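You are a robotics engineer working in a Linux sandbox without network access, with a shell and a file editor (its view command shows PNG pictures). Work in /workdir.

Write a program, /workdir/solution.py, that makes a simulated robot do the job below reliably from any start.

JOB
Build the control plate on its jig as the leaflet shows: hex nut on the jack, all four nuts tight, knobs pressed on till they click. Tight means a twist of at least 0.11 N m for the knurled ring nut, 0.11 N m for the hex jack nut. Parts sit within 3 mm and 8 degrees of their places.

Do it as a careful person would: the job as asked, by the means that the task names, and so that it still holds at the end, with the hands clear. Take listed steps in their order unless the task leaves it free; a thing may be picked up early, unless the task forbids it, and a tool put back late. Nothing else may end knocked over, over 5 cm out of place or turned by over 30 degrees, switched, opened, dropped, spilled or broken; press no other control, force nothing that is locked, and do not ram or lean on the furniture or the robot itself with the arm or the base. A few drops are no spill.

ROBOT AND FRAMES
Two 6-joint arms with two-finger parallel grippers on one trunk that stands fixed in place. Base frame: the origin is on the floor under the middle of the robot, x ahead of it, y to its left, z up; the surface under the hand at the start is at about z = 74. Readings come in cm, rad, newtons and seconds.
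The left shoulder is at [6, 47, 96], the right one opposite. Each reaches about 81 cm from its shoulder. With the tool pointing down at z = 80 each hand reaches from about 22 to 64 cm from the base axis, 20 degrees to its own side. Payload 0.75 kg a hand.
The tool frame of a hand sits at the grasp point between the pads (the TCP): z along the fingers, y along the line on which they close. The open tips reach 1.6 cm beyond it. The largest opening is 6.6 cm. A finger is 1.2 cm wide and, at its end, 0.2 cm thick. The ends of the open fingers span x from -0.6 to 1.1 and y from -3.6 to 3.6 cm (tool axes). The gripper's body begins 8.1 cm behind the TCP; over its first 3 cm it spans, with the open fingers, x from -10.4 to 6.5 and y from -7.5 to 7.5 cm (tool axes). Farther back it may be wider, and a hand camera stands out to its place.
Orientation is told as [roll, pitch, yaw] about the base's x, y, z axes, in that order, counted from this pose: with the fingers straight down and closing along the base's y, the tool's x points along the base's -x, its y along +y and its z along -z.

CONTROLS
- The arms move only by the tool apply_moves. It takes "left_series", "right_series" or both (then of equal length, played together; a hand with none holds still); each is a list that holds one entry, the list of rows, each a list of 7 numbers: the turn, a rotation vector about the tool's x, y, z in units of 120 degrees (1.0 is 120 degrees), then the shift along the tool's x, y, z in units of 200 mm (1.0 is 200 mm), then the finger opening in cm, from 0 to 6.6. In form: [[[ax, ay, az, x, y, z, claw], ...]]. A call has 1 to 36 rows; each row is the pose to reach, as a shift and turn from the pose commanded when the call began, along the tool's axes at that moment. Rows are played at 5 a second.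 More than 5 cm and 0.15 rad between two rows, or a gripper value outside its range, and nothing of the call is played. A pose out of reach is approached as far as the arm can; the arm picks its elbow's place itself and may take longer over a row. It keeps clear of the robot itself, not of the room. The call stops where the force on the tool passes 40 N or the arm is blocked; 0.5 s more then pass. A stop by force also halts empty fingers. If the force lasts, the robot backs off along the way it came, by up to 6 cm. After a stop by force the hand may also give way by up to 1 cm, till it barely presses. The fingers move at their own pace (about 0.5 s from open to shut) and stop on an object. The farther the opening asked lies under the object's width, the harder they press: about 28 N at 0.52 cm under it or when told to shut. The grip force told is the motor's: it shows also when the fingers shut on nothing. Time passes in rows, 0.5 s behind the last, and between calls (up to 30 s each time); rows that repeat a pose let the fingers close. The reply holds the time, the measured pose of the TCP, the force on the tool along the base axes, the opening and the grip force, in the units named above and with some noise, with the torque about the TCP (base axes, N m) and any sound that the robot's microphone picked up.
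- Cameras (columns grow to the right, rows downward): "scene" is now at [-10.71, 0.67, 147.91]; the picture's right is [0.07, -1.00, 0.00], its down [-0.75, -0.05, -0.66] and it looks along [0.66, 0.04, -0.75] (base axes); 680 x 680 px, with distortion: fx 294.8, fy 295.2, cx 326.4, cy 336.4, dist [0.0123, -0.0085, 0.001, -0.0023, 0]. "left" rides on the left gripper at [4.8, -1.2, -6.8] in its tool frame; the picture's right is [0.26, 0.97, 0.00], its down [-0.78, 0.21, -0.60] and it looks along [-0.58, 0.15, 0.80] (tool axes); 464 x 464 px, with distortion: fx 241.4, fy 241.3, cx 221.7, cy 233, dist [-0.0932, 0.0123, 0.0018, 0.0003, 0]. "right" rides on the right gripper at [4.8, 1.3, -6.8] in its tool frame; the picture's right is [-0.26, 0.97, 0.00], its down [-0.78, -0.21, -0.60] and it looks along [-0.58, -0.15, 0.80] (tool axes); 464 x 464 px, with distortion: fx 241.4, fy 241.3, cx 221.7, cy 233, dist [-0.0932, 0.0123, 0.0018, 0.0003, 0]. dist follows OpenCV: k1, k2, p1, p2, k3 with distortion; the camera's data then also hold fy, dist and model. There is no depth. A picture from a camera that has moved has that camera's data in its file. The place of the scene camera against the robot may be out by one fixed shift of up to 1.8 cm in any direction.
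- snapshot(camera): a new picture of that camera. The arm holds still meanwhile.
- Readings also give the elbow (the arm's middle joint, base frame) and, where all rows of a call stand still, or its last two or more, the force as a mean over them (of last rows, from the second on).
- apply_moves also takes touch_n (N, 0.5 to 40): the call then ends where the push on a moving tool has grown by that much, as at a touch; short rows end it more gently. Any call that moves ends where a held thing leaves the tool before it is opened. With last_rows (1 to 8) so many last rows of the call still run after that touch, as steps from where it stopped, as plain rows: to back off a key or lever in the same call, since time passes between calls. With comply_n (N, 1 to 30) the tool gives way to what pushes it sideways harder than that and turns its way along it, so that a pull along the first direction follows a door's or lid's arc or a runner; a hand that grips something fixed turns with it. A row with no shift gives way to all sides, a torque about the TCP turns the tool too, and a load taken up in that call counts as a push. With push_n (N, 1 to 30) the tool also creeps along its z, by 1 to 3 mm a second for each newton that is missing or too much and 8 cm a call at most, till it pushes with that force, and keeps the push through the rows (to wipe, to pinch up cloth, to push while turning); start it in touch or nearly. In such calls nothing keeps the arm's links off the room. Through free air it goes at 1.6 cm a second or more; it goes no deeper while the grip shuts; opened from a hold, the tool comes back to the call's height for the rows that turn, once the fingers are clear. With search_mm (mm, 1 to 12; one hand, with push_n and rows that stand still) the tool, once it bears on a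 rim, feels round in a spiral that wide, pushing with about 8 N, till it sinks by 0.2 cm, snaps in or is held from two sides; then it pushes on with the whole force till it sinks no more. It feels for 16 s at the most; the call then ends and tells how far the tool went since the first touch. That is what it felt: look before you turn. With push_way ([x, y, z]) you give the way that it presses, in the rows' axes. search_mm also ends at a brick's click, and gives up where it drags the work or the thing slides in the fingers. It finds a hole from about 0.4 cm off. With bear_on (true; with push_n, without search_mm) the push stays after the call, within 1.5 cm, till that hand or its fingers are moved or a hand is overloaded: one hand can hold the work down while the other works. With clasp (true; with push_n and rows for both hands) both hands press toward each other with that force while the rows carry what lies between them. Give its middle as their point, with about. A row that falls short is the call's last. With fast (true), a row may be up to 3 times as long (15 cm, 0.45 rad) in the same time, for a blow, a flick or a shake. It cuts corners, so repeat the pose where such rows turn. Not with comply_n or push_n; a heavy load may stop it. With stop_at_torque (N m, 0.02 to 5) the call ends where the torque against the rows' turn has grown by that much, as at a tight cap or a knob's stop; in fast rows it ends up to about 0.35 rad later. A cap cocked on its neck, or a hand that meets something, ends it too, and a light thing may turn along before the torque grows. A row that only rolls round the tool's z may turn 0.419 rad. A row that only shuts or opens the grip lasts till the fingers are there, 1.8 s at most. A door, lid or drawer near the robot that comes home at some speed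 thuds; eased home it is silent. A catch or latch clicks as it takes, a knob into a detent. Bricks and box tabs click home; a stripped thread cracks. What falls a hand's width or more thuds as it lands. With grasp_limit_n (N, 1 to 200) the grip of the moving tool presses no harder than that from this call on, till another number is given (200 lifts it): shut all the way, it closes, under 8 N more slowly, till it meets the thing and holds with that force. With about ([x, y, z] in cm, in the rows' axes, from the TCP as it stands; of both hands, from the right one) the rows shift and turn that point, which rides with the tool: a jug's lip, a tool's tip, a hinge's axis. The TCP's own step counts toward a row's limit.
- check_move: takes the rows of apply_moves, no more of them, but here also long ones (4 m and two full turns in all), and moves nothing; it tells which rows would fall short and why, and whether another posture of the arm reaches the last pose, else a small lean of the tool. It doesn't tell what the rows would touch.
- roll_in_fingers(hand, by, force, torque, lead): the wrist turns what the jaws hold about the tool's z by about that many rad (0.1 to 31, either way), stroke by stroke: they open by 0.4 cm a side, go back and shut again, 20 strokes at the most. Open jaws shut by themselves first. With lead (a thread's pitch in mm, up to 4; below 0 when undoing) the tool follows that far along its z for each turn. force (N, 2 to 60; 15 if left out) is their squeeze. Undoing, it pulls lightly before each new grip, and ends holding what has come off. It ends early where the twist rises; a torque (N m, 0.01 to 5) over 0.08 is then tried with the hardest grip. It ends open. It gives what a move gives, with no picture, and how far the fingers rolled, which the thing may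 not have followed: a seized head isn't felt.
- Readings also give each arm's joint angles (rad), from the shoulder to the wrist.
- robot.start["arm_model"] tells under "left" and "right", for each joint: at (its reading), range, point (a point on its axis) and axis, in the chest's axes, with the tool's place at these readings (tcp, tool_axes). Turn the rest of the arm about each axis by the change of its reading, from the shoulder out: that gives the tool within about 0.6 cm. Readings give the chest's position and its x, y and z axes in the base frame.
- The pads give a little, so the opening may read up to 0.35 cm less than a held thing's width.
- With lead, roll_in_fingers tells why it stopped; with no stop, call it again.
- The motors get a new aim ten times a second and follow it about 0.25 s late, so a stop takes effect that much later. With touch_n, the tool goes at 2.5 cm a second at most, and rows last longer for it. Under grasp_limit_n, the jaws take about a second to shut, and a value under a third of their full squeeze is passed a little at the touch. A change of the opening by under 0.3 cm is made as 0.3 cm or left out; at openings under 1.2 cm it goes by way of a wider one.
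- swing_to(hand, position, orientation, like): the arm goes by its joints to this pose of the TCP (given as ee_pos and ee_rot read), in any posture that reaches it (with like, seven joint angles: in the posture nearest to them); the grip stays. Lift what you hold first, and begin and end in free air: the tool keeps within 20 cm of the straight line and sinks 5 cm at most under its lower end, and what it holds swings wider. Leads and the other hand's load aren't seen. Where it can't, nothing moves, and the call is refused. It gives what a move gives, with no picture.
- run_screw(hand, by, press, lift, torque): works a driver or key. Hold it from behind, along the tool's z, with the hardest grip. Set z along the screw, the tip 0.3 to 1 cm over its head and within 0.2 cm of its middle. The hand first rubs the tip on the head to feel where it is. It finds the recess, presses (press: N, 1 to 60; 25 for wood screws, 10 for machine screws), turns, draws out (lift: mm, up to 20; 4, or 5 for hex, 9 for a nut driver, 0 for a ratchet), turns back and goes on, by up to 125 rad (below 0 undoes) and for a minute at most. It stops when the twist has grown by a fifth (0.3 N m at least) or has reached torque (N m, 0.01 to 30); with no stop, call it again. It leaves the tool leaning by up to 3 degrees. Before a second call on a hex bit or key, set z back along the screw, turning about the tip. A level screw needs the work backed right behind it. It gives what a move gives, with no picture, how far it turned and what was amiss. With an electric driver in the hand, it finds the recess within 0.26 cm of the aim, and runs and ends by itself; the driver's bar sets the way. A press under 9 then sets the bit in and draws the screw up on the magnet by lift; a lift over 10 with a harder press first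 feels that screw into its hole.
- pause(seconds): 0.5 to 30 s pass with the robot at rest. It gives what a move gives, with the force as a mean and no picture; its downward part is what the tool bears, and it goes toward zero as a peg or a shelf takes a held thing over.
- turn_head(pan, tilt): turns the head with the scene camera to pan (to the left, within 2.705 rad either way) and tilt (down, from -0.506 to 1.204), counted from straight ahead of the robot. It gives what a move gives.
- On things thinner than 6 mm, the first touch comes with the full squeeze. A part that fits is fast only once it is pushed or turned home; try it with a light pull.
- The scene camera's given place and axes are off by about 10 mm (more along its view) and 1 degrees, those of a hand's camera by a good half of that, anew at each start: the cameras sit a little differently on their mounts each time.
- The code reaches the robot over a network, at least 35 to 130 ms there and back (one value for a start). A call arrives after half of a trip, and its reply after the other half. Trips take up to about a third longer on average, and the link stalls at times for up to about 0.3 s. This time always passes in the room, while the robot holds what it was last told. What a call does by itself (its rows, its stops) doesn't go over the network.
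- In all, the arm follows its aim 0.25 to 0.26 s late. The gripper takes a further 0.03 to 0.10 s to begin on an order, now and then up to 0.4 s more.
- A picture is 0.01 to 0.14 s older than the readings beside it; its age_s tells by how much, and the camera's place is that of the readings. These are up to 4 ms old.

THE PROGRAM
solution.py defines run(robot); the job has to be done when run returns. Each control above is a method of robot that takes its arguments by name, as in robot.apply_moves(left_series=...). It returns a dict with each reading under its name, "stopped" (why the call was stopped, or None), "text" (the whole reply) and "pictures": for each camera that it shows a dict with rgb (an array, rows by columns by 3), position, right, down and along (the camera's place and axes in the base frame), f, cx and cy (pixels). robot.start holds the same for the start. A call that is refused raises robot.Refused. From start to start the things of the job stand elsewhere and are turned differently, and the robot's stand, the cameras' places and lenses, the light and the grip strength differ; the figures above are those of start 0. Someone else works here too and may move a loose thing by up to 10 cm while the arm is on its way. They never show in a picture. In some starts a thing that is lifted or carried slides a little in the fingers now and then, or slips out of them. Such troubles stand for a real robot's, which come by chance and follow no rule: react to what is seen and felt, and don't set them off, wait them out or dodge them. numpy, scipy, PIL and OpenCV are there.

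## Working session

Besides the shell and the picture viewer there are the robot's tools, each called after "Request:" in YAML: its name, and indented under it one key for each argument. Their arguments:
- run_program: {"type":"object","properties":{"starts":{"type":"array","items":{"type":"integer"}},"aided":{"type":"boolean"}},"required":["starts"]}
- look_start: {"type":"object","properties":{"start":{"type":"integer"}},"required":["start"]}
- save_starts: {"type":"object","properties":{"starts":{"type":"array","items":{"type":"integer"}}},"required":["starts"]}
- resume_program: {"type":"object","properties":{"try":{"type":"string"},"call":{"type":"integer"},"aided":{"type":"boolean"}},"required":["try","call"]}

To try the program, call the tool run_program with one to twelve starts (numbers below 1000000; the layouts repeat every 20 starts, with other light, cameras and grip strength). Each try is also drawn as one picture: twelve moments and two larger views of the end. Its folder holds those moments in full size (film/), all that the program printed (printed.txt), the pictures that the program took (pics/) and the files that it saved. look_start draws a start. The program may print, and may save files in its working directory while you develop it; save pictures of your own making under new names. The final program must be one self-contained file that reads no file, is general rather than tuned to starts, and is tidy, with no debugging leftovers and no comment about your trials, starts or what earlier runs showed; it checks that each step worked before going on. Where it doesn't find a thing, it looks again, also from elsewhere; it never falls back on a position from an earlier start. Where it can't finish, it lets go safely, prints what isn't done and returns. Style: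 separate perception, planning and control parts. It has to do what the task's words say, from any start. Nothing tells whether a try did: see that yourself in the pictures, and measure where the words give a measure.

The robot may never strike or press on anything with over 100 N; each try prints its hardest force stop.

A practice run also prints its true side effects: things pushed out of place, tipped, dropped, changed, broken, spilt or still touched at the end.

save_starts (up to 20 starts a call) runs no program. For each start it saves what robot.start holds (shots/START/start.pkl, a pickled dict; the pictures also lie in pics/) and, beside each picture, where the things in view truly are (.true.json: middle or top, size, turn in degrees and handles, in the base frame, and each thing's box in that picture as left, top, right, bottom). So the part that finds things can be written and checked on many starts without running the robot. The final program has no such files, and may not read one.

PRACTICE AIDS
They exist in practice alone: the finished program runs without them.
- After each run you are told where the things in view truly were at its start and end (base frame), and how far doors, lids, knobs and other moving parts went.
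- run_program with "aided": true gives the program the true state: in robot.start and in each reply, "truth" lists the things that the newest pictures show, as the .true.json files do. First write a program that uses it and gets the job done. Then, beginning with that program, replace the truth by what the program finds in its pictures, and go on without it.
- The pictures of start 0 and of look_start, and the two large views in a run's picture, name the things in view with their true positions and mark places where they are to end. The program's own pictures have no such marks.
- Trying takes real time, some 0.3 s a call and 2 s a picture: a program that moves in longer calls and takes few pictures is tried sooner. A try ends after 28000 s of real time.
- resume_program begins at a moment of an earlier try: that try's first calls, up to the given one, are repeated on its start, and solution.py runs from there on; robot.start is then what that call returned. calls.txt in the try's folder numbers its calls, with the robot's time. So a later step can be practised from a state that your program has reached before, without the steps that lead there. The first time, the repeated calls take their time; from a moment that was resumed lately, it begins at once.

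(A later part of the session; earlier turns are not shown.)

```bash
cd /workdir; cat src/8_job.py
```

```text
# ============================================================ control: handling the parts

SEATING_TORQUE, TIGHT_TORQUE = 0.07, 0.13
LEAD = 0.012                                # how far a nut goes down for each rad


class Hands:
    """Both arms at the bench; one works while the other waits aside."""

    def __init__(self, robot, bench):
        self.robot, self.bench = robot, bench
        self.arms = [Arm(robot, side) for side in ("left", "right")]
        self.arm = None                     # the one at work
        self.held, self.grip = None, None   # the kind of part in it, and its pose in the tool frame

    def nearest_arm(self, point):
        return min(self.arms, key=lambda arm: norm((point - arm.shoulder)[:2]))

    def obstacles(self, *without):
        return Obstacles(FIXTURES + [(PLATFORM, self.arms[0].cal.base)] + self.bench.bodies(*without))

    @property
    def load(self):
        return Part(self.held, self.arm.tool @ self.grip)

    @staticmethod
    def waiting_place(arm):
        side = np.sign(arm.linkage.shoulder[1])
        return arm.cal.base @ upright((27, 36 * side, BENCH_HEIGHT + 22), -0.5 * side) @ hold(0, 0, 0)

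    def park(self):
        if self.arm:
            self.go(self.arm, self.waiting_place(self.arm), FULL_OPEN)
            self.arm.swing(self.arm.order)
            self.arm = None

    def choose(self, arm):
        if arm is not self.arm:
            self.park()
            self.arm = arm

    def go(self, arm, goal, claw=None):
        """Take a hand to a pose, over everything that lies between."""
        self.choose(arm)
        points = hand_points(arm.opening, arm.opening if claw is None else claw)
        if self.held:
            points = np.vstack([points, carry(self.grip, self.held.shape.points[::3])])
        way = plan_way(arm, self.obstacles(), shifted(goal, -arm.beyond_reach(goal)), points)
        if not arm.in_step:
            arm.move(way[0])
            arm.swing(arm.order)
        if self.held:
            arm.move(*way)
        else:
            arm.move(*way, claw=claw, pace=4, fast=True)

    def rise(self, height):
        T = shifted(self.arm.tool, UP * height)
        self.arm.move(shifted(T, -self.arm.beyond_reach(T) * 0.5), pace=0.8)

    def look(self, *beside):
        """A picture from the hand at work, with its calibration brought up to date."""
        view = self.arm.snapshot()
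        if not self.held:
            sight_fingers(self.arm, view)
        hiding = self.bench.bodies() + [part.body for part in beside] + ([self.load.body] if self.held else [])
        sight_station(self.arm, view, hiding)
        return view

    def look_at(self, arm, point, distance, *attitude):
        self.go(arm, plan_look(arm, self.obstacles(), point, distance, *attitude), FULL_OPEN)
        return self.look()

    def calibrate(self, arm):
        """Learn from the fingers and the station where an arm and its camera truly are."""
        for roll in (0, 1.2, -1.2):
            arm.cal = Calibration(arm.linkage, arm.cal.base, arm.told_mount)
            self.go(arm, plan_look(arm, self.obstacles(), np.zeros(3), 18, roll), 1.5)
            for opening in (1.5, 3.5, FULL_OPEN):
                arm.grip(opening)
                view = arm.snapshot()
                sight_fingers(arm, view)
            view.T = inverse(arm.cal.base) @ view.T
            station = find_station(view)
            if station is None:
                continue
            arm.cal.base = inverse(station)
            arm.locate(view)
            sight_station(arm, view)
            middle = np.array([0, 2.5 * np.sign(arm.shoulder[1]), 1])
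            views = [self.look_at(arm, middle, distance, *deg(attitude)) for distance, *attitude in
                     ((12, -70, 12, 0), (10, -140, 0, 12), (9, 0, 25, -12), (10, 140, 15, 0), (8, 70, 0, 12), (7, 0, 0, 0))]
            if all(view.placed for view in views[-3:]):
                return
        raise Trouble("the jig is not to be seen")

    def pick(self, plan):
        arm, part, kind = plan.arm, plan.part, plan.part.kind
        top = carry(part.T, kind.shape.corners)[:, 2].max()
        goal = part.T @ plan.grasp
        self.go(arm, shifted(goal, UP * (top + 1.2 - carry(goal, TIP)[2])), kind.grip_width + SPREAD_TO_TAKE)
        view, others = self.look(), FIXTURES + self.bench.bodies(part)
        tilt = 0.002 if tilt_of(part.T) < 0.03 else 0.05
        seen = refit(view, part, loose(0.25, 0.01 + tilt, tilt, 0.1), others, shift=12)
        note('seen', kind.name, seen.score, untwist(seen.T @ inverse(part.T), part.middle))
        SHOW(view, [seen], 'seen')
        if seen.score < 0.45:
            raise Trouble(f"the {kind.name} is no longer where it was")
        part.T = seen.T
        goal = part.T @ plan.grasp
        arm.move(shifted(goal, UP * 0.7), pace=0.8)
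        miss = arm.glide(shifted(goal, UP * 0.15 * plan.touch), sideways=0.1)
        if plan.touch:
            miss[2] = max(0, arm.sink(shifted(goal, -UP * 0.3), firmness=0.3, pace=0.18) - 0.3)
        if abs(miss[2]) > 0.3:
            raise Trouble(f"the fingers did not get down round the {kind.name}")
        arm.grip(0)
        note('grip', miss, arm.opening, arm.reply[arm.side + '_grasp_force'], arm.tip)
        if not -0.32 < arm.opening - kind.grip_width < 0.15:
            raise Trouble(f"the fingers missed the {kind.name}")
        self.bench.loose.remove(part)
        self.held, self.grip = kind, inverse(arm.tool) @ part.T
        self.grip[1, 3] -= carry(self.grip, UP * kind.grip_height)[1] * (kind is not PLATE)
        self.look_at_load()
        self.rise(2.5)

    def holds(self):
        return self.held is not None and self.arm.opening > self.held.grip_width - 0.45

    def look_at_load(self):
        if not self.holds():
            raise Trouble(f"the {self.held.name} has left the fingers")
        self.grip, score = sight_held(self.look(), self.held, self.grip, FIXTURES + self.bench.bodies())
        return score

    def anchor_load(self, z):
        """Slide the held part along the line of sight to the height at which it was felt to touch."""
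        T = self.load.T
        sight = T[:3, 3] - (self.arm.tool @ self.arm.cal.mount)[:3, 3]
        if abs(z - T[2, 3]) < 0.3:
            self.grip = inverse(self.arm.tool) @ shifted(T, sight * (z - T[2, 3]) / sight[2])

    def lower(self, goal, gate):
        """Come down to a tool pose with the held part; tells whether the part has passed the gate."""
        arm, point = self.arm, self.grip[:3, 3]
        floor = carry(goal, point)[2]
        passed = np.inf if gate is None else max(gate - 0.2, floor + 0.15)
        start = shifted(goal, UP * (max(0.1, (gate or 0) - floor) + 0.2))
        if self.load.T[2, 3] > carry(start, point)[2] + 0.7:
            arm.move(shifted(start, UP * 0.45), pace=0.35)
        arm.glide(start, point, 0.06, 0.1)
        left = arm.sink(goal, point)
        for radius in (0.2, 0.3):
            if floor + left > passed or left > 0.15 and gate and self.held in (POT, JACK):
                arm.wiggle(radius, 0.05, {JACK: 0.04, POT: 0.02, PLATE: 0.015}.get(self.held, 0))
                note('wiggled', self.load.T[:3, 3] - carry(goal, point))
                left = arm.sink(goal, point)
        return floor + left <= passed

    def put(self, target, gate=None, extra=0.3):
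        """Lower the held part, past a rim at the height gate, and let it go; gives the part as it was left."""
        arm, kind, obstacles = self.arm, self.held, self.obstacles()
        above = UP * (max(0.1, (gate or 0) - target[2, 3]) + 0.8)

        def plan():
            cost, turned, gap = plan_setting(arm, obstacles, kind, self.grip, target, extra)
            if np.isinf(cost):
                raise Trouble(f"the {kind.name} cannot be set down as it is held")
            return shifted(turned @ inverse(self.grip), UP * gap)

        goal = plan()
        self.go(arm, shifted(goal, above))
        if self.look_at_load() < 0.42 and gate:
            raise Trouble(f"the {kind.name} is not to be seen in the fingers")
        for attempt in range(4):
            before, goal = goal, plan()
            if attempt or norm(untwist(goal @ inverse(before), arm.tip) * [1, 1, 1, 8, 8, 8]) > 0.4:
                arm.move(shifted(arm.tool, UP * 1.0), shifted(goal, above + UP * 0.3), shifted(goal, above), pace=0.6)
                if not attempt:
                    self.look_at_load()
                    goal = plan()
            if self.lower(goal, gate):
                part = self.load
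                self.let_go()
                return part
            self.look_at_load()
            self.anchor_load(gate)
        raise Trouble(f"the {kind.name} does not go into its place")

    def set_aside(self):
        """Put the held part down on the free spot that suits its grip best."""
        arm, obstacles, kind = self.arm, self.obstacles(), self.held
        self.rise(2.5)
        self.look_at_load()
        places = [place for place in waysides(self.arms, obstacles, kind) if place[2, 3] != PEG_TOP]
        settings = [plan_setting(arm, obstacles, kind, self.grip, place, 1.5, kind is not PLATE) for place in places]
        cost, target, _ = min(settings, key=lambda setting: setting[0])
        if np.isfinite(cost):
            return self.put(target, extra=1.5)
        tool = plan_look(arm, obstacles, places[0][:3, 3], 5)
        lowest = carry(tool, np.vstack([carry(self.grip, kind.shape.corners), hand_points(arm.opening)]))[:, 2].min()
        self.go(arm, shifted(tool, UP * (places[0][2, 3] + 0.8 - lowest)))
        arm.sink(shifted(arm.tool, -UP * 0.7))
        part = self.load
        self.let_go()
        return part

    def let_go(self):
        self.arm.relax()
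        if self.holds() or self.held is None:
            self.arm.grip(self.arm.opening + 1.2)
        self.held = None
        self.rise(2.6)

    def poise_over(self, part, height, opening):
        """Bring the finger tips just over a point on a part's axis; gives the tool pose that touches it."""
        point = carry(part.T, UP * height)
        arm, table = self.nearest_arm(point), upright(point - UP * KNOB.grip_height) @ grasps(KNOB)[0]
        cost, _ = rate_poses(arm, self.obstacles(part), KNOB, table, 0.1)
        if np.isinf(cost.min()):
            raise Trouble(f"the {part.kind.name} is out of reach")
        goal = table.reshape(-1, 4, 4)[cost.argmin()]
        self.go(arm, shifted(goal, UP * (SHAFT_TOP + 2 - point[2])), opening)
        self.look()
        arm.move(shifted(goal, UP * 0.7), pace=0.8)
        arm.glide(shifted(goal, UP * 0.2))
        return goal

    def tamp(self, part):
        """Press lightly on a part that sits too high, with a finger on either side of its post."""
        goal = self.poise_over(part, {POT: 1.28, JACK: 2.2}.get(part.kind, part.kind.height), 1.3)
        self.arm.sink(shifted(goal, -UP * 0.8), firmness=0.6)
        self.arm.wiggle(0.05, 0.05, turns=2)
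        self.arm.relax()
        self.rise(2.6)
        self.arm.grip(3.2)

    def press_home(self, knob):
        """Press a knob down with shut fingers until it clicks."""
        self.poise_over(knob, KNOB.height, 0)
        arm = self.arm
        clicks, start = arm.clicks, arm.tip
        for _ in range(24):
            stopped = arm.play([arm.order + arm.bearing(0.3) + arm.steps((start - arm.tip) * [0.5, 0.5, 0])] * 2)
            note('press', arm.tip, arm.force, stopped, arm.clicks > clicks)
            if stopped or arm.clicks > clicks or start[2] - arm.tip[2] > 1:
                break
        arm.relax()
        self.rise(1.5)
        arm.grip(3.2)
        if arm.clicks == clicks:
            raise Trouble("the knob does not click")

    def take_nut(self, nut):
        """Grip a nut at the start of a stroke; tells how far it can be turned, and how far the wrist sways."""
        arm, width = self.arm, nut.kind.grip_width
        height = max(nut.T[2, 3], NUT_SEAT + 0.16)
        start, arc, sway = plan_stroke(arm, nut, height)
        if norm(arm.tip - nut.middle) > 0.9:
            self.go(arm, shifted(start, UP * 2.5), width + SPREAD_TO_TURN)
            self.look()
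            arm.move(shifted(start, UP * 0.6), pace=0.8)
        else:
            back = wrap(yaw_of(start @ inverse(arm.tool)) - 2.5) + 2.5
            arm.check(arm.follow(arm.circling(nut.middle, back, 0.36, sway), free=False, fast=True))
        for _ in range(4):
            miss = arm.glide(start, sideways=0.13 if nut.turned else 0.08, over=0.1, under=height - NUT_SEAT - 0.04)
            if miss[2] > -0.17 and norm(miss[:2]) < 0.3:
                arm.clamp(0.2)
                note('regrip', miss, arm.opening, arm.tip)
                off_the_washer = arm.opening < width - 0.02 or arm.tip[2] > NUT_SEAT + 0.15
                if -0.32 < arm.opening - width < 0.2 and off_the_washer:
                    return arc, sway
                arm.relax(width + SPREAD_TO_TURN)
            self.rise(1.0)
        raise Trouble(f"the fingers missed the {nut.kind.name}")

    def turn_nut(self, nut, arc, sway, **options):
        """Turn the gripped nut clockwise; tells why the arm stopped short, if it did."""
        arm, roll = self.arm, self.arm.q[5]
        route = arm.circling(nut.middle, -arc, 0.36 if options.get("fast") else 0.13, sway)
        stopped = arm.follow(route, free=False, **options)
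        gone = arm.q[5] - roll
        note('stroke', list(options.values()), sway, arc, gone, bool(stopped), arm.moment, arm.tip, arm.force, arm.opening, (arm.q - arm.order)[5])
        z = max(nut.T[2, 3] - LEAD * gone * (nut.turned > 3), NUT_SEAT)
        nut.T, nut.turned = upright([*nut.T[:2, 3], z], yaw_of(arm.tool @ pose(R=FINGERS_DOWN))), nut.turned + gone
        return stopped or ""

    def look_at_nut(self, nut):
        view = self.look()
        seen = refit(view, nut, loose(0.04, 0.12, 0.02, 0.05), FIXTURES + self.bench.bodies(nut), swing=0.54)
        note('nut', nut.turned, seen.score, seen.T[:3, 3], np.degrees(tilt_of(seen.T)), yaw_of(inverse(nut.T) @ seen.T))
        SHOW(view, [seen], 'nut')
        if seen.score < 0.35:
            raise Trouble(f"the {nut.kind.name} is not to be seen on its post")
        nut.T = upright(seen.T[:3, 3], yaw_of(seen.T))

    def tighten(self, nut):
        """Tighten a seated nut; tells whether the twist has passed TIGHT_TORQUE in two grips."""
        passes = 0
        for _ in range(5):
            _, sway = self.take_nut(nut)
            if "torque" in self.turn_nut(nut, 0.7, sway, stop_at_torque=TIGHT_TORQUE):
                self.turn_nut(nut, 0.25, sway)      # a stop lets the hand swing back a little
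                passes += 1
            self.arm.relax(nut.kind.grip_width + SPREAD_TO_TURN)
            if passes == 2:
                return True
            self.look_at_nut(nut)
        return False

    def screw_down(self, nut):
        """Run a nut down stroke by stroke until it is seated, and tighten it."""
        self.choose(self.nearest_arm(nut.middle))
        limit, seen_at, stops = nut.turned + 60, nut.turned, 0
        while nut.turned < limit and stops < 5:
            stopped = self.turn_nut(nut, *self.take_nut(nut), fast=True, stop_at_torque=SEATING_TORQUE)
            self.arm.relax(nut.kind.grip_width + SPREAD_TO_TURN)
            stops += bool(stopped)
            if stopped or nut.turned > seen_at + 9:
                self.look_at_nut(nut)
                seen_at = nut.turned
            if stopped and nut.T[2, 3] < NUT_SEAT + 0.22 and self.tighten(nut):
                self.rise(2.6)
                return
        raise Trouble(f"the {nut.kind.name} does not get tight")


# ============================================================ the job

BENCH_SPOTS = [(-9, 22), (9, 24), (12, 8), (-9, 6), (-9, -10), (10, -8)]
BOARD_SPOTS = [(0, -18), (8, -18)]
MOST_TROUBLES, MOST_TASKS = 8, 120


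class Job:
    """Builds the control plate, always doing the first thing that is wanting."""

    def __init__(self, robot):
        self.robot, self.bench = robot, Bench()
        self.hands = Hands(robot, self.bench)
        self.steps = [step for stage in STAGES for step in stage]
        self.askew = collections.Counter()      # how often a part on the jig has been seen to sit badly
        self.fastened = set()                   # tight nuts, and knobs that have clicked

    def set_up(self):
        hands = self.hands
        for arm in hands.arms:
            arm.swing(arm.cal.joints(hands.waiting_place(arm)))
        station = find_station(View(self.robot.start["pictures"]["scene"]))
        for pan in (0, 0.35, -0.35):
            if station is None:
                self.robot.turn_head(pan=pan, tilt=0.9)
                station = find_station(View(self.robot.snapshot(camera="scene")["pictures"]["scene"]))
        if station is None:
            raise Trouble("the jig is not to be seen")
        self.bench.loose.append(Part(PLATE, pose(PLATE_STAND)))
        base = inverse(station)
        for arm in hands.arms:
            arm.cal.base = base
            hands.calibrate(arm)
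            base = arm.cal.base
            for x, y in BENCH_SPOTS:
                if (y > 0) == (arm.side == "left"):
                    self.survey((x, y), TALL_PARTS, 19, arm=arm)
        for spot in BOARD_SPOTS:
            self.survey(spot, RINGS, 8, arm=arm)
        self.steps = plan_order(hands.arms)

    # ---- looking for parts

    def survey(self, spot, kinds, distance, roll=0.0, arm=None):
        point = np.array([*spot[:2], 0.0])
        view = self.hands.look_at(arm or self.hands.nearest_arm(point), point, distance, roll)
        self.bench.take_in(view, kinds, point, 1.1 * distance + 1)

    def retrieve(self, kind, spot):
        """Look for a part that was lost near a spot."""
        known = len(self.bench.all(kind))
        for distance, roll in ((9, 0.0), (13, 1.6), (13, -1.6)):
            self.survey(spot, (kind,), distance, roll)
            if len(self.bench.all(kind)) > known:
                return

    def search(self, kind):
        """Look over the bench until a loose part of a kind is known."""
        spots = BOARD_SPOTS * (kind in RINGS) + BENCH_SPOTS
        for distance, roll in ((8 if kind in RINGS else 19, 0.0), (13, 1.6), (13, -1.6)):
            for spot in spots:
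                if self.bench.all(kind):
                    return
                self.survey(spot, RINGS if kind in RINGS else TALL_PARTS, distance, roll)
        if not self.bench.all(kind):
            raise Trouble(f"no {kind.name} is to be found")

    def note_down(self, part):
        """Remember a part that was set aside, looking for it if it is not seen there."""
        view = self.hands.look(part)
        z = PLATE_STAND[2] if part.kind is PLATE else PEG_TOP * any(norm(part.T[:3, 3] - peg) < 0.8 for peg in PEGS)
        expected = Part(part.kind, upright([*part.T[:2, 3], z], yaw_of(part.T)))
        seen = refit(view, expected, loose(0.2, 0.01, 0.002, 0.08), FIXTURES + self.bench.bodies(), shift=8)
        note('put', part.kind.name, seen.score, seen.T[:3, 3])
        SHOW(view, [seen], 'put')
        if seen.score > 0.45:
            self.bench.loose.append(seen)
        else:
            self.retrieve(part.kind, part.middle)

    # ---- checking the work

    def sight(self, colours, step, closely, yaw=0.0):
        part = self.bench.built.get(step)
        expected = part or Part(step.kind, step.pose(step.rest, yaw))
        return sight_step(colours, step, expected, FIXTURES + self.bench.bodies(part), closely)

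    def record(self, step, verdict, seen):
        """Take in what was seen of a step's part."""
        built = self.bench.built
        if verdict == MISSING:
            built.pop(step, None)
            self.fastened.discard(step)
        elif verdict != HIDDEN:
            part = built.setdefault(step, seen)
            exact = verdict == ASKEW or step.kind in NUTS + (KNOB,)
            part.T = seen.T if exact else step.pose(step.rest)
            self.bench.loose = [other for other in self.bench.loose
                                if other.kind is not step.kind or norm(other.middle - part.middle) > 1]
        self.askew[step] = self.askew[step] + 1 if verdict == ASKEW else 0

    def inspect(self, step):
        """Look closely, from up to three sides, whether a step's part sits in its place."""
        point, sightings = step.pose(step.rest)[:3, 3], {}
        arm, was_built = self.hands.nearest_arm(point), step in self.bench.built
        for roll, tilt in ((0, 0), (0.9, 0.2), (-0.9, -0.2)):
            view = self.hands.look_at(arm, point, 5, roll, deg(18), tilt)
            verdict, seen = self.sight(Colours(view, []), step, True)
            again, sightings[verdict] = verdict in sightings, seen
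            if verdict == SEATED or again and verdict != HIDDEN:
                break
        verdict = next(verdict for verdict in (SEATED, ASKEW, MISSING, HIDDEN) if verdict in sightings)
        note('INSPECTED', step.kind.name, step.y, verdict)
        self.record(step, verdict, sightings[verdict])
        if verdict == MISSING and was_built:
            self.retrieve(step.kind, point)

    def review(self, view, latest=None):
        """Check all that a view shows of the work, and inspect what is in doubt."""
        colours, doubts = Colours(view, []), []
        for step, part in self.bench.built.items():
            if step is latest or step in self.fastened or self.is_locked(step):
                continue
            under = latest is not None and latest.covers(step)
            closely = under and step.kind is POT and latest.kind in (PLATE, WASHER) and norm(part.middle - view.eye) < 15
            verdict, _ = self.sight(colours, step, closely)
            if verdict in (ASKEW, MISSING) or verdict == HIDDEN and under and step.kind is WASHER:
                doubts.append(step)
        for step in doubts:
            note('DOUBT', step.kind.name, step.y)
            self.inspect(step)

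    def uppermost(self, step):
        """The step whose part has to come off first to lay a step's place bare, or else that step."""
        covers = [other for other in self.bench.built if other.covers(step)]
        return self.uppermost(max(covers, key=lambda other: other.rest)) if covers else step

    def is_locked(self, step):
        """Whether a nut that has been turned holds a step's part down."""
        top = self.uppermost(step)
        return top is not step and (top in self.fastened or self.bench.built[top].turned > 0)

    # ---- the tasks

    def plan(self, step):
        """The best carry of any part that suits a step, seen from near by."""
        hands, checked, goal = self.hands, [], step.pose(step.release)
        for _ in range(8):
            self.search(step.kind)
            parts = checked or self.bench.all(step.kind)
            plan = min((plan_carry(hands.arms, hands.obstacles(part), part, goal) for part in parts),
                       key=lambda plan: plan.cost)
            note('plan', step.kind.name, plan.cost, plan.arm.side, plan.part.T[:3, 3], np.degrees(np.arccos(-(plan.part.T @ plan.grasp)[2, 2])), plan.touch, plan.direct, plan.target[:3, 3])
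            if checked or step.kind is PLATE:
                if np.isinf(plan.cost):
                    raise Trouble(f"the {step.kind.name} cannot be taken")
                return plan
            self.survey(plan.part.middle, RINGS + TALL_PARTS, 7, arm=plan.arm if np.isfinite(plan.cost) else None)
            checked = [part for part in self.bench.all(step.kind) if norm(part.middle - plan.part.middle) < 2]
        raise Trouble(f"no {step.kind.name} is to be found")

    def fetch(self, step):
        """Bring a part to its place on the jig, or to a wayside on the way there."""
        hands, plan = self.hands, self.plan(step)
        hands.pick(plan)
        if not plan.direct:
            self.note_down(hands.put(plan.target, PIN_TOP if plan.target[2, 3] > 1 else None))
            return
        left = hands.put(plan.target, step.gate)
        view = hands.look(left)
        verdict, seen = self.sight(Colours(view, []), step, True, yaw_of(left.T))
        if verdict == SEATED:
            self.record(step, verdict, seen)
        else:
            self.bench.built[step] = Part(step.kind, step.pose(step.rest, yaw_of(left.T)))
            self.inspect(step)
        self.review(view, step if step in self.bench.built else None)

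    def tamp(self, step):
        self.hands.tamp(self.bench.built[step])
        self.inspect(step)

    def take_off(self, step):
        """Take a part off the jig again."""
        hands, part = self.hands, self.bench.built.pop(step)
        self.bench.loose.append(part)
        obstacles = hands.obstacles(part)
        plan = plan_carry(hands.arms, obstacles, part, waysides(hands.arms, obstacles, part.kind)[0])
        if np.isinf(plan.cost):
            raise Trouble(f"the {step.kind.name} cannot be taken off")
        hands.pick(plan)
        self.askew[step] = 0
        self.note_down(hands.set_aside())

    def fasten(self, step):
        part = self.bench.built[step]
        if step.kind is KNOB:
            self.hands.press_home(part)
        else:
            self.hands.screw_down(part)
        self.fastened.add(step)
        self.review(self.hands.look())

    def next_task(self):
        """The first thing that is wanting and can be done, with its step; None when there is none."""
        built = self.bench.built
        for step in self.steps:
            top = self.uppermost(step)
            if self.is_locked(step) or step in self.fastened:
                continue
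            if step not in built:
                return (self.fetch, step) if top is step else (self.take_off, top)
            if self.askew[step] and not built[step].turned:
                return (self.tamp, step) if top is step and self.askew[step] < 3 else (self.take_off, top)
            if step.kind in NUTS + (KNOB,):
                return self.fasten, step
        return None

    def recover(self, step):
        """Get the hand empty and clear, and find again what it has lost."""
        hands = self.hands
        for _ in range(4):
            try:
                if hands.arm is None:
                    return
                spot, lost = hands.arm.tip, None if hands.holds() else hands.held
                if hands.holds():
                    self.note_down(hands.set_aside())
                else:
                    hands.let_go()
                    if step in self.bench.built or norm((spot - step.pose(0)[:3, 3])[:2]) < 2.5 + 5 * (step.kind is PLATE):
                        self.inspect(step)
                if lost and step not in self.bench.built:
                    self.retrieve(lost, spot)
                return
            except Trouble as trouble:
                note('TROUBLE in recovery', trouble)
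                continue
        raise Trouble("the hand does not get free")

    def build(self):
        troubles = collections.Counter()
        for _ in range(MOST_TASKS):
            if self.next_task() is None:
                return
            task, step = self.next_task()
            CHECK(self, task.__name__, step)
            try:
                task(step)
            except Trouble as trouble:
                note('TROUBLE', trouble)
                troubles[step] += 1
                if troubles[step] >= MOST_TROUBLES:
                    raise
                self.recover(step)
        raise Trouble("the parts keep coming off")
```

```bash
cd /workdir; cat src/0_dev.py src/2_models.py src/4_find.py
```

```text
def note(*a):
    import numpy as np
    def f(x):
        if isinstance(x,np.ndarray): return np.array2string(x,precision=3,suppress_small=True,max_line_width=250)
        if isinstance(x,(float,np.floating)): return f'{x:.3f}'
        return str(x)
    line=' '.join([f'[{CALLS[0]}]']+[f(x) for x in a])
    if LOG[0] is None: print(line)
    else: LOG[0].write(line+'\n'); LOG[0].flush()
CALLS=[0]; LOG=[None]
LAGS=[]
SHOWN=[None]
def SHOW(*a):
    if SHOWN[0]: SHOWN[0](*a)
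CHECKS=[None]
def CHECK(*a):
    if CHECKS[0]: CHECKS[0](*a)

# ============================================================ the station and its parts
# The work frame has its origin on the bench under the middle of the jig, x away from the robot.

BENCH_HEIGHT = 74.0
POST_Y = (6.3, 2.1, -2.1, -6.3)             # three pots and the jack
BLOCK_TOP, LOW_BLOCK_TOP, BOARD_TOP = 2.48, 1.64, 0.5
POT_FLOOR, JACK_FLOOR = 1.8, 0.78
PLATE_SEAT, WASHER_SEAT, NUT_SEAT, KNOB_SEAT = 3.08, 3.28, 3.43, 4.03
BUSHING_TOP, SHAFT_TOP, PIN_TOP = 3.88, 4.98, 1.92
PLATE_STAND = np.array([12.0, 0.0, 1.7])
PEG_X = (-2.6, 1.8, 6.2, 10.6)
WASHER_PEG_Y, NUT_PEG_Y, PEG_TOP = -15.9, -21.5, 1.6
PEGS = [np.array([x, y, PEG_TOP]) for y in (WASHER_PEG_Y, NUT_PEG_Y) for x in PEG_X]
LEANING = pose((1.17, 0, -0.52), turn(Y_AXIS * deg(41)))     # a ring that leans on a peg
BENCH = (-20.0, 19.0)                       # from its front edge to the leaflets
LEAFLET_FOOT, LEAFLET_SLANT = 18.0, 0.65
BOARD = (-5.97, 13.97, -23.97, -13.03)


def jig_solids():
    screws = [circle(0.32, x, y, 12) for x in (-2.2, 2.2) for y in (-10.41, 10.41)]
    pockets = [circle(1.24, 0, y, 32) for y in POST_Y[:3]]
    socket = rectangle(-0.86, 0.86, POST_Y[3] - 1.01, POST_Y[3] + 1.01)
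    pins = [prism(circle(0.12, -1.77, y + side, 8), BLOCK_TOP, 2.97, "brass")
            for y in POST_Y[:3] for side in (-1.05, 1.05)]
    return [prism(rectangle(-3.39, 3.39, -11.48, 11.48), 0, 0.77, "walnut", screws, 0.4),
            prism(rectangle(-2.59, 2.59, -4.2, 8.6), 0.77, BLOCK_TOP - 0.02, "walnut", pockets, 0.4),
            prism(rectangle(-1.97, 1.97, -8.58, -4.2), 0.77, LOW_BLOCK_TOP - 0.02, "walnut", [socket], 0.3),
            *pins]


def board_solids():
    screws = [circle(0.32, x, y, 12) for x in (-5.3, 13.3) for y in (-23.29, -13.7)]
    solids = [prism(rectangle(*BOARD), 0, BOARD_TOP - 0.02, "wood", screws, 0.5)]
    for x in PEG_X:
        for y in (WASHER_PEG_Y, NUT_PEG_Y):
            solids += [prism(circle(0.58, x, y, 12), BOARD_TOP, PEG_TOP - 0.04, "wood", step=0.4),
                       prism(circle(0.27, x, y, 8), PEG_TOP - 0.04, PIN_TOP, "wood", step=0.4)]
    return solids


def pot_solids():
    lugs = [prism(rectangle(-2.49, -1.96, y - 0.145, y + 0.145), 0.9, 0.97, "brass", step=0.15)
            for y in (-0.52, 0, 0.52)]
    return [prism(circle(1.2, sides=32), 0, 1.08, "steel"),
            prism(circle(0.82), 1.08, 1.28, "steel"),
            lathe([(0.447, 1.28), (0.447, 1.9), (0.3, 2.08)], "steel"),
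            prism(circle(0.275, sides=16), 2.08, 3.18, "brass", step=0.15),
            prism(rectangle(-1.96, -0.8, -0.79, 0.79), 0.9, 1.03, "orange", step=0.15), *lugs]


def jack_solids():
    return [prism(rectangle(-0.78, 0.78, -0.93, 0.93), 0, 2.09, "black", step=0.15),
            prism(circle(0.795), 2.09, 2.2, "steel"),
            lathe([(0.445, 2.2), (0.445, 2.85), (0.34, 3.05)], "steel"),
            prism(circle(0.275, sides=16), 3.0, 3.1, "black")]


def plate_solids():
    a = np.linspace(0, np.pi, 17)
    end = np.c_[1.8 * np.cos(a), 7.6 + 1.8 * np.sin(a)]
    holes = [circle(0.48, 0, y, 16) for y in POST_Y] + [circle(0.18, 0, y, 10) for y in (-8.51, 8.51)]
    return [prism(np.vstack([end, -end]), 0, 0.2, "steel", holes, 0.4, through=True)]


def ring_solids(outline, hole, height, tone):
    return [prism(outline, 0, height, tone, [circle(hole, sides=20)], 0.15, through=True)]


class Kind:
    """A sort of part: its shape, where the finger tips take it and how it may be turned."""

    def __init__(self, name, solids, grip_width, grip_height, leeway, easy_lean, period=None):
        self.name, self.shape = name, Shape(solids)
        self.grip_width, self.grip_height = grip_width, grip_height
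        self.leeway = leeway            # how much higher the tips may take it, or let it go
        self.easy_lean = deg(easy_lean)
        self.period = period            # turn after which it looks the same; None if round
        self.height = self.shape.corners[:, 2].max()
        self.falls = []                 # how it may lie on a level top when it has toppled


class Part:
    """A part at pose T; score tells how well it was seen, and from how far."""

    def __init__(self, kind, T, score=0.0, distance=0.0):
        self.kind, self.T, self.score, self.distance = kind, T, score, distance
        self.turned = 0.0               # how far a nut has been screwed on

    @property
    def middle(self):
        return carry(self.T, UP * self.kind.height / 2)

    @property
    def body(self):
        return self.kind.shape, self.T


class Relief:
    """The height of the highest thing over each cell of the bench."""

    CELL, CORNER, SIZE = 0.15, np.array([-30.0, -50.0]), (480, 700)

    def __init__(self, bodies=()):
        self.grid = np.zeros(self.SIZE, np.float32)
        for shape, T in bodies:
            for solid in shape.solids:
                corners = carry(T, solid.corners)
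                cells = (corners[:, :2] - self.CORNER) / self.CELL
                low = np.maximum(cells.min(0).astype(int), 0)
                patch = self.grid[low[0]:max(0, int(cells[:, 0].max()) + 2), low[1]:max(0, int(cells[:, 1].max()) + 2)]
                if patch.size:
                    np.maximum(patch, fill(patch.shape, (cells - low)[:, ::-1]) * corners[:, 2].max(), out=patch)

    @classmethod
    def cells(cls, points):
        index = np.clip(np.rint((points[..., :2] - cls.CORNER) / cls.CELL).astype(int), 0, np.array(cls.SIZE) - 1)
        return index[..., 0], index[..., 1]

    def at(self, points):
        return self.grid[self.cells(points)]


STATION = Shape(jig_solids() + board_solids())
STAND = Shape([prism(rectangle(10.4, 13.6, -8.55, 8.55), 0, 0.2, "wood", step=0.5),
               prism(rectangle(11.2, 12.8, -7.6, 7.6), 0.2, 1.7, "wood", step=0.5)])
PLATFORM = Shape([prism(rectangle(0, 20, -45, 45), 0, 82.9, step=20)])      # the robot's own, in the base frame
FIXTURES = [(STATION, np.eye(4)), (STAND, np.eye(4))]
POT = Kind("pot", pot_solids(), 0.89, 1.48, 0.1, 16, 2 * np.pi)
JACK = Kind("jack", jack_solids(), 0.89, 2.4, 0.1, 16, np.pi)
PLATE = Kind("plate", plate_solids(), 3.6, -0.65, 0.75, 30, np.pi)
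WASHER = Kind("washer", ring_solids(circle(0.89, sides=32), 0.48, 0.15, "brass"), 1.78, -0.12, 0.22, 20)
RING_NUT = Kind("ring nut", ring_solids(circle(0.83, sides=32), 0.45, 0.4, "black"), 1.66, -0.05, 0.2, 22)
HEX_NUT = Kind("hex nut", ring_solids(circle(0.866, sides=6), 0.46, 0.4, "steel"), 1.6, -0.05, 0.2, 22, np.pi / 3)
KNOB = Kind("knob", [lathe(((0.98, 0), (0.98, 1.45), (0.7, 1.67), (0.3, 1.79)), "cream")], 1.96, 0.35, 0.5, 20)
RINGS, TALL_PARTS = (WASHER, RING_NUT, HEX_NUT), (POT, JACK, KNOB)
NUTS = (RING_NUT, HEX_NUT)


class Step:
    """One part's way onto the jig, told by the heights of its underside."""

    def __init__(self, kind, y, gate, release, rest, slack, tilt):
        self.kind, self.y = kind, y
        self.gate = gate                # where it may catch on a rim
        self.release = release          # where it is let go
        self.rest = rest                # where it then comes to rest
        self.slack, self.tilt = slack, deg(tilt)    # how much higher, and how tilted, it may be seen there

    def pose(self, z, yaw=0.0):
        return upright((0, self.y, z), yaw)

    def covers(self, other):
        return self.rest > other.rest and (self.y == other.y or PLATE in (self.kind, other.kind))


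# The leaflet's stages, in their order; within a stage the order is free.
STAGES = ([Step(POT, y, BLOCK_TOP, POT_FLOOR, POT_FLOOR, 0.16, 3) for y in POST_Y[:3]],
          [Step(JACK, POST_Y[3], LOW_BLOCK_TOP, JACK_FLOOR, JACK_FLOOR, 0.16, 3.5)],
          [Step(PLATE, 0, SHAFT_TOP, 3.4, PLATE_SEAT, 0.14, 2.5)],
          [Step(WASHER, y, SHAFT_TOP, 3.65, WASHER_SEAT, 0.2, 7) for y in POST_Y[:3]]
          + [Step(WASHER, POST_Y[3], BUSHING_TOP, 3.55, WASHER_SEAT, 0.2, 7)],
          [Step(RING_NUT, y, SHAFT_TOP, 3.95, 3.85, 0.35, 15) for y in (POST_Y[1], POST_Y[2], POST_Y[0])]
          + [Step(HEX_NUT, POST_Y[3], None, 3.75, 3.9, 0.25, 10)],
          [Step(KNOB, y, SHAFT_TOP, 4.25, KNOB_SEAT, 0.5, 10) for y in POST_Y[:3]])

# The hand, in its tool frame.
TIP_Z, TIP_X0, TIP_X1 = 1.55, -0.1, 0.87
TIP = np.array([(TIP_X0 + TIP_X1) / 2, 0, TIP_Z])
FINGER_END = np.array([(TIP_X1, 0, TIP_Z), (TIP_X0, 0, TIP_Z), (TIP_X1, 0.21, TIP_Z), (TIP_X0, 0.21, TIP_Z),
                       (1.68, 0.39, -2.5), (-1.56, 0.39, -2.5), (1.68, 1.99, -2.5), (-1.56, 1.2, -2.5)])
FINGER_ROOT = np.vstack([FINGER_END[4:], [(3.4, 0.7, -5.5), (3.4, 3.2, -5.5), (-2.6, 0.7, -5.5), (-2.6, 2.6, -5.5),
                                          (2.0, 0.8, -8.1), (2.0, 3.2, -8.1), (-2.6, 0.8, -8.1), (-2.6, 3.2, -8.1)]])
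HAND_BODY = Shape([prism(rectangle(-2.8, 3.0, -7.5, 7.5), -13, -8.1, step=1.5),
                   prism(rectangle(3.0, 6.5, -2.8, 2.8), -11, -6.6, step=1.5),
                   prism(rectangle(-10.4, -2.8, -2.6, 2.6), -13, -8.1, step=1.5)])
FINGER = Shape([Solid(FINGER_END, "black", 0.12), Solid(FINGER_ROOT, "black", 1.0)])
OTHER_FINGER = Shape([Solid(s.corners * [1, -1, 1], "black", step) for s, step in zip(FINGER.solids, (0.12, 1.0))])


def fingers_at(tool, opening):
    """Both fingers as (shape, pose)."""
    return [(FINGER, tool @ pose((0, opening / 2, 0))), (OTHER_FINGER, tool @ pose((0, -opening / 2, 0)))]



# ============================================================ perception: finding the station and the parts

def colour_cues(rgb):
    """Logarithms of brightness, redness and blueness."""
    r, g, b = np.moveaxis(np.log(rgb + 6), -1, 0)
    return np.stack([(r + g + b) / 3, r - g, b - g], -1)


def best_oblong(values, cell, half_size, yaws):
    """Where on a grid an oblong holds the highest values against its rim: contrast, index and turn."""
    span = np.arange(-int(16 / cell), int(16 / cell) + 1) * cell
    grid, found = np.stack(np.broadcast_arrays(span[:, None], span, 0), -1), []
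    for yaw in yaws:
        outside = (abs(grid @ turn(UP * yaw))[..., :2] - half_size).max(-1)
        inside, rim = outside < 0, (outside > 0.8) & (outside < 3)
        scores = cv2.filter2D(values, -1, (inside / inside.sum() - 2 * rim / rim.sum()).astype(np.float32))
        found.append((scores.max(), np.unravel_index(scores.argmax(), scores.shape), yaw))
    return max(found)


def find_station(view):
    """Rough pose of the work frame from a picture whose camera is given in the base frame, or None."""
    x, y = np.arange(15, 85, 0.25), np.arange(-55, 55, 0.25)
    points = np.stack(np.broadcast_arrays(x[:, None], y, BENCH_HEIGHT + 1.2), -1)
    pixels = view.pixels(points)
    light, red, blue = np.moveaxis(colour_cues(view.read(view.soft, pixels)), -1, 0)
    inside = ((pixels > 0) & (pixels < view.size)).all(-1)
    bench = inside & (red - blue > 0.3) & (light > np.percentile(light, 50))
    if bench.sum() < 2000:
        return None
    darker, redder = np.median(light[bench]) - light, red - np.median(red[bench])
    walnut = (np.clip(redder / 0.15, 0, 1) * np.clip(darker / 0.3, 0, 1) * inside).astype(np.float32)
    contrast, index, yaw = best_oblong(walnut, 0.25, (3.5, 11.5), deg(np.arange(-40, 41, 4)))
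    if contrast < 0.35:
        return None
    found = upright(points[index] - UP * 1.2, yaw)
    return fit_shape(view, STATION, found, loose(0.7, 0.01, 0.001, 0.05), found[:3, 3], reaches=(3, 3) + FINE).T


# The colour cues of each material against the bench: lit, shaded and, if it shines, glinting.
TONES = {"wood": ((0, 0, 0), (-0.4, 0.01, -0.02)),
         "walnut": ((-0.55, 0.22, 0.12), (-1.2, 0.26, 0.05)),
         "steel": ((0.15, -0.17, 0.31), (-0.25, -0.09, 0.17)),
         "cream": ((0.33, -0.14, 0.22), (-0.25, -0.04, 0.07)),
         "black": ((-0.9, -0.07, 0.16), (-1.3, 0.07, -0.05), (-0.55, -0.16, 0.3)),
         "orange": ((-0.37, 0.27, -0.05), (-0.9, 0.3, -0.15)),
         "brass": ((-0.18, 0.01, -0.25), (-0.5, 0.1, -0.45), (0.15, -0.07, -0.18), (0.35, -0.17, 0.03))}
TONE_NAMES = list(TONES)
CUE_SCALE = np.float32([0.3, 0.06, 0.08])


def paint(view, shape, T):
    """The corner pixel of a patch round a shape, and the index of the tone at each of its pixels, else -1."""
    pixels = view.pixels(carry(T, shape.corners))
    corner = np.clip(pixels.min(0) - 1, -40, view.size).astype(int)
    size = np.clip(pixels.max(0) + 2, corner + 1, view.size + 40).astype(int) - corner
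    patch = np.full(size[::-1], -1, np.int8)
    eye = carry(inverse(T), view.eye)
    for solid in sorted(shape.solids, key=lambda s: -norm(s.middle - eye)):
        mask = fill(patch.shape, view.pixels(carry(T, solid.corners)) - corner)
        if len(shape.solids) == 1 and solid.rims:
            rims = [fill(patch.shape, view.pixels(carry(T, rim)) - corner) for rim, _ in solid.rims]
            mask &= np.sum(rims, axis=0) < 2
        patch[mask] = TONE_NAMES.index(solid.tone)
    return corner, patch


class Colours:
    """How badly each tone fits each pixel of a view, and how odd the pixel is where only known things stand."""

    def __init__(self, view, bodies):
        self.view, cues = view, colour_cues(view.soft)
        self.size = cues.shape[:2]
        self.clear = ~self.covered(view.screens, 9)
        bench = self.clear & (cues[..., 1] - cues[..., 2] > 0.3) & (cues[..., 0] > np.percentile(cues[..., 0], 45))
        middle = np.median(cues[bench], axis=0) if bench.any() else cues.mean((0, 1))
        local = middle.astype(np.float32)
        for reach in ((0.7, 0.16, 0.1), (0.5, 0.06, 0.06)):
            weight = (self.clear & (abs(cues - local) < reach).all(-1)).astype(np.float32)[..., None]
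            small = cv2.resize(np.dstack([cues * weight, weight]), None, fx=0.125, fy=0.125, interpolation=cv2.INTER_AREA)
            small = cv2.GaussianBlur(small, (0, 0), 2.5)
            local = cv2.resize(np.float32((small[..., :3] + 0.01 * middle) / (small[..., 3:] + 0.01)), self.size[::-1])
        cues = (cues - local) / CUE_SCALE
        self.misfit = np.array([np.log1p(np.min([((cues - np.float32(t) / CUE_SCALE) ** 2).sum(-1) for t in tones], 0))
                                for tones in TONES.values()])
        self.clear[[0, -1]] = self.clear[:, [0, -1]] = False
        self.misfit *= self.clear
        self.odd = self.misfit[0].copy()
        self.expect(bodies)

    def covered(self, bodies, width, tone=None):
        mask = np.zeros(self.size, np.uint8)
        for shape, T in bodies:
            for solid in shape.solids:
                corners = carry(T, solid.corners)
                if tone in (None, solid.tone):
                    along = np.vstack([corners, carry(T, solid.points[::4])])
                    along = along[(along - self.view.eye) @ self.view.T[:3, 2] > 1]
                    if len(along) > 2:
                        mask |= fill(self.size, self.view.pixels(along))
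        return cv2.dilate(mask, np.ones((width, width), np.uint8)) > 0

    def expect(self, bodies):
        """Count the colours of these bodies as nothing odd."""
        for tone in {solid.tone for shape, _ in bodies for solid in shape.solids} - {"wood"}:
            mask = self.covered(bodies, 5, tone)
            self.odd[mask] = np.minimum(self.odd[mask], np.maximum(self.misfit[TONE_NAMES.index(tone)][mask] - 0.7, 0))

    def spots(self, centre, reach, z):
        """Pixels of odd blobs of a small part's size round a place, the oddest first."""
        span = np.arange(-reach - 2, reach + 2, 0.2)
        points = np.stack(np.broadcast_arrays(centre[0] + span[:, None], centre[1] + span, z), -1)
        pixels = self.view.pixels(points)
        odd = self.view.read(np.minimum(self.odd, 3), pixels)
        blob = cv2.GaussianBlur(odd, (0, 0), 2.5) - cv2.GaussianBlur(odd, (0, 0), 7)
        peaks = (blob == cv2.dilate(blob, np.ones((9, 9), np.uint8))) & (blob > 0.3)
        peaks &= ((pixels > 8) & (pixels < self.view.size - 8)).all(-1) & (norm(points - self.view.eye, axis=-1) < 46)
        peaks &= (norm(points[..., :2] - centre[:2], axis=-1) < reach) & on_bench(points)
        peaks &= cv2.GaussianBlur(odd, (0, 0), 10) < 1.35
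        return pixels[peaks][np.argsort(-blob[peaks])][:24]

    def match(self, shape, T, radius):
        """The pose at the same height that explains most oddness: oddness explained, share explained, pose."""
        corner, patch = paint(self.view, shape, T)
        pivot = carry(T, shape.middle)
        scale = self.view.focal[0] / norm(pivot - self.view.eye)
        rim = int(0.35 * scale + 1.5)
        patch = np.pad(patch, rim, constant_values=-1)
        near = cv2.dilate((patch >= 0).astype(np.uint8), np.ones((2 * rim + 1,) * 2, np.uint8)) > 0
        stride = max(1, int(0.17 * scale + 0.5))
        rows, columns = np.array(np.nonzero(near[::stride, ::stride])) * stride
        tones, rows, columns = patch[rows, columns], rows + corner[1] - rim, columns + corner[0] - rim
        if (tones >= 0).sum() < 6:
            return 0.0, 0.0, T
        grid = np.arange(-int(radius * scale / stride), int(radius * scale / stride) + 1) * stride
        shifts = np.stack(np.meshgrid(grid, grid), -1).reshape(-1, 2)
        index = np.clip(rows + shifts[:, 1:], 0, self.size[0] - 1) * self.size[1] \
            + np.clip(columns + shifts[:, :1], 0, self.size[1] - 1)
        inside = index[:, tones >= 0]
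        gain = (self.odd.take(inside) - self.misfit.take(inside + tones[tones >= 0].astype(int) * self.odd.size)).sum(1)
        best = gain.argmax()
        odd = self.odd.take(index[best]).sum() + 0.2 * len(tones)
        moved = self.view.ground((self.view.pixels(pivot) + shifts[best])[None], pivot[2])[0]
        return gain[best] * (stride / scale) ** 2, gain[best] / odd, shifted(T, moved - pivot)

    def vouch(self, part, others):
        """Where a part would change the colour: the share of that area that has its colour, and the area."""
        corner, patch = paint(self.view, *part.body)
        scale = self.view.focal[0] / norm(part.middle - self.view.eye)
        stride = max(1, int(np.sqrt((patch >= 0).sum() / 500)))
        pixels = np.argwhere(patch[::stride, ::stride] >= 0)[:, ::-1] * stride + corner
        pixels = pixels[((pixels >= 0) & (pixels < self.view.size)).all(1)]
        pixels = pixels[self.clear[pixels[:, 1], pixels[:, 0]]]
        if not len(pixels):
            return 0.0, 0.0
        ends = self.view.eye + 80 * self.view.rays(pixels)
        with_it, without = (first_tones(self.view.eye, ends, bodies) for bodies in (others + [part.body], others))
        columns, rows = pixels.T
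        votes = (self.misfit[with_it, rows, columns] < self.misfit[without, rows, columns])[with_it != without]
        return votes.sum() / max(1, len(votes)), len(votes) * (stride / scale) ** 2


def first_tones(eye, ends, bodies):
    """The index of the tone that is met first on each way from the eye to an end."""
    nearest, tones = np.full(len(ends), np.inf), np.zeros(len(ends), int)
    for shape, T in bodies:
        back = inverse(T)
        for solid, entry in zip(shape.solids, shape.entries(carry(back, eye), carry(back, ends))):
            tones[entry < nearest] = TONE_NAMES.index(solid.tone)
            nearest = np.minimum(nearest, entry)
    return tones


def on_bench(points):
    return (points[..., 0] > BENCH[0]) & (points[..., 0] < BENCH[1])


class Supports:
    """The level tops on which a loose part may rest."""

    def __init__(self, bodies):
        self.relief = Relief(bodies)
        heights, counts = np.unique(self.relief.grid.round(2), return_counts=True)
        self.levels = [float(z) for z in heights[counts * Relief.CELL ** 2 > 12]]

    def bears(self, point, z):
        return (abs(self.relief.at(point + level(circle(0.7, sides=8), 0)) - z) < 0.03).sum() >= 3

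    def admits(self, shape, T):
        """Whether a shape has room in this pose."""
        points = carry(T, shape.middle + (np.vstack([shape.corners, shape.middle]) - shape.middle) * [0.65, 0.65, 1])
        return (points[:, 2] > self.relief.at(points) - 0.3).all()


def best_rests(colours, supports, pixel, kind, toppled):
    """The matches of the ways in which a part of a kind may rest at a pixel."""
    view, shape, matches = colours.view, kind.shape, []
    for rest in [np.eye(4)] + kind.falls * toppled:
        period = kind.period if rest[2, 2] > 0.99 else 2 * np.pi
        middle = carry(rest, shape.middle)
        for z in supports.levels:
            point = view.ground(pixel[None], z + middle[2])[0]
            if not supports.bears(point, z):
                continue
            tries = [colours.match(shape, upright(point, yaw) @ pose(-middle) @ rest, 1.1)
                     for yaw in np.arange(0, period or 0.1, deg(45))]
            tries.sort(key=lambda match: -match[0])
            for best in tries[:2]:
                if period and best[1] > 0 and best[0] > 0.7 * tries[0][0]:
                    pivot = carry(best[2], shape.middle)
                    best = max([best] + [colours.match(shape, twist(np.r_[0, 0, 0, UP * yaw], pivot) @ best[2], 0.35)
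                                         for yaw in deg([-15, 15])], key=lambda match: match[0])
                if supports.admits(shape, best[2]):
                    matches.append(best)
            if kind is JACK and len(tries) > 2:
                matches.append(colours.match(shape, tries[0][2] @ upright((0, 0, 0), np.pi / 2), 0.35))
    if kind in RINGS:
        point = view.ground(pixel[None], PEG_TOP)[0]
        peg = min(PEGS, key=lambda p: norm(p - point))
        if norm(peg - point) < 2.5:
            for rest, period in ((np.eye(4), kind.period), (LEANING, 2 * np.pi)):
                poses = [upright(peg, yaw) @ rest for yaw in np.arange(0, period or 0.1, deg(15))]
                poses = [T for T in poses if norm(view.ground(pixel[None], T[2, 3])[0] - T[:3, 3]) < 1.2]
                matches += sorted((colours.match(shape, T, 0.2) for T in poses), key=lambda match: -match[0])[:1]
    return matches


def refit(view, part, spread, others=(), reaches=WIDE, swing=0.0, shift=0):
    """A part fitted to the edges in a view, sought up to shift pixels away and turned by up to swing."""
    shape = part.kind.shape
    start = swing_onto(view, shape, part.T, shift, others=others) if shift else None
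    fit = fit_shape(view, shape, part.T, spread, part.middle, others, reaches, start)
    index = view.visible(shape, fit.T, others) if swing and part.kind.period else ()
    if len(index) > 6:
        def crispness(T):
            _, pixels, normals, weight = view.trace(shape, T, index)
            return view.crispness(pixels, normals) @ weight

        yaw = max(np.arange(-swing, swing + 0.01, 0.03), key=lambda yaw: crispness(fit.T @ upright((0, 0, 0), yaw)))
        if abs(yaw) > 0.025:
            start = fit.T @ upright((0, 0, 0), yaw)
            turned = part.T @ upright((0, 0, 0), yaw_of(inverse(part.T) @ start))
            fit = max(fit, fit_shape(view, shape, turned, spread, part.middle, others, start=start), key=lambda f: f.score)
    return Part(part.kind, fit.T, fit.score, norm(fit.T[:3, 3] - view.eye))


def settled(relief, T):
    """The pose in which the plate rests on a relief when it is lowered from a pose."""
    x, y = np.linspace(-1.7, 1.7, 18), np.linspace(-8.6, 8.6, 60)
    points = carry(T, np.stack(np.broadcast_arrays(x[:, None], y, 0), -1).reshape(-1, 3))[:, :2]
    planes = ConvexHull(np.vstack([level(points, relief.at(points)), level(points, -1)])).equations
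    planes = planes[planes[:, 2] > 0.3]
    heights = -(planes[:, :2] @ T[:2, 3] + planes[:, 3]) / planes[:, 2]
    return pose([*T[:2, 3], heights.min()], turn(np.cross(UP, planes[heights.argmin(), :3])) @ turn(UP * yaw_of(T)))


def find_plate(view, centre, reach, bodies):
    """The plate, in a list, if a view shows it loose round a place."""
    colours, relief, parts = Colours(view, bodies), Relief(bodies), []
    steel = np.clip(colours.odd - colours.misfit[TONE_NAMES.index("steel")], 0, 1)
    span = np.arange(-reach - 10, reach + 10, 0.3)
    for z in (0.4, 1.9, 4):
        points = np.stack(np.broadcast_arrays(centre[0] + span[:, None], centre[1] + span, z), -1)
        values = view.read(steel, view.pixels(points)) * on_bench(points)
        contrast, index, yaw = best_oblong(values, 0.3, (1.7, 9.0), deg(np.arange(-90, 90, 4)))
        if contrast > 0.25:
            part = Part(PLATE, upright(points[index], yaw))
            for _ in range(2):
                rest = settled(relief, part.T)
                rest[:3, 3] = view.ground(view.pixels(part.T[:3, 3])[None], rest[2, 3])[0]
                part = refit(view, Part(PLATE, rest), loose(0.4, 0.1, 0.03, 0.04), bodies, (6, 5) + WIDE, shift=10)
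            note('plate', z, contrast, part.score, part.T[:3, 3], np.degrees(turn_vector(part.T[:3, :3])), settled(relief, part.T)[2, 3])
            part.edges = part.score
            parts.append(part)
    return sorted((part for part in parts if part.score > 0.6), key=lambda part: -part.score)[:1]


def find_parts(view, kinds, centre, reach, bodies, toppled=False):
    """The loose parts of some kinds that a view shows round a place, beside the known bodies."""
    colours, supports, parts = Colours(view, bodies), Supports(bodies), []
    for pixel in colours.spots(centre, reach, 1.0):
        x, y = np.rint(pixel).astype(int)
        half = int(view.focal[0] / norm(view.ground(pixel[None], 1.0) - view.eye)) + 1
        if colours.odd[max(y - half, 0):y + half, max(x - half, 0):x + half].mean() < 0.35:
            continue
        matches = [(gain, Part(kind, T)) for kind in kinds
                   for gain, share, T in best_rests(colours, supports, pixel, kind, toppled) if share > 0.1]
        matches.sort(key=lambda match: -match[0])
        best, value = None, 0
        for gain, part in matches[:4]:
            if gain < 0.6 * matches[0][0]:
                break
            tilt = 0.002 if tilt_of(part.T) < 0.01 else 0.08
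            part = refit(view, part, loose(0.25, 0.01 + tilt, tilt, 0.2), bodies + [p.body for p in parts], (3, 2) + FINE, 0.42)
            gain, share, _ = colours.match(*part.body, 0)
            if gain * part.score ** 2 > value and (part.T[2, 3] > 0.8 or supports.admits(*part.body)):
                best, value = part, gain * part.score ** 2
                best.share, best.gain, best.edges = share, gain, part.score
        if best:
            best.vis = view.sees(carry(best.T, best.kind.shape.corners[::2]), margin=0.1).mean()
            best.score = (best.share + best.edges) * best.vis
            if best.score > 0.6 and best.edges > (0.53 if best.kind is KNOB else 0.47):
                parts.append(best)
                colours.expect([best.body])
    return parts
```

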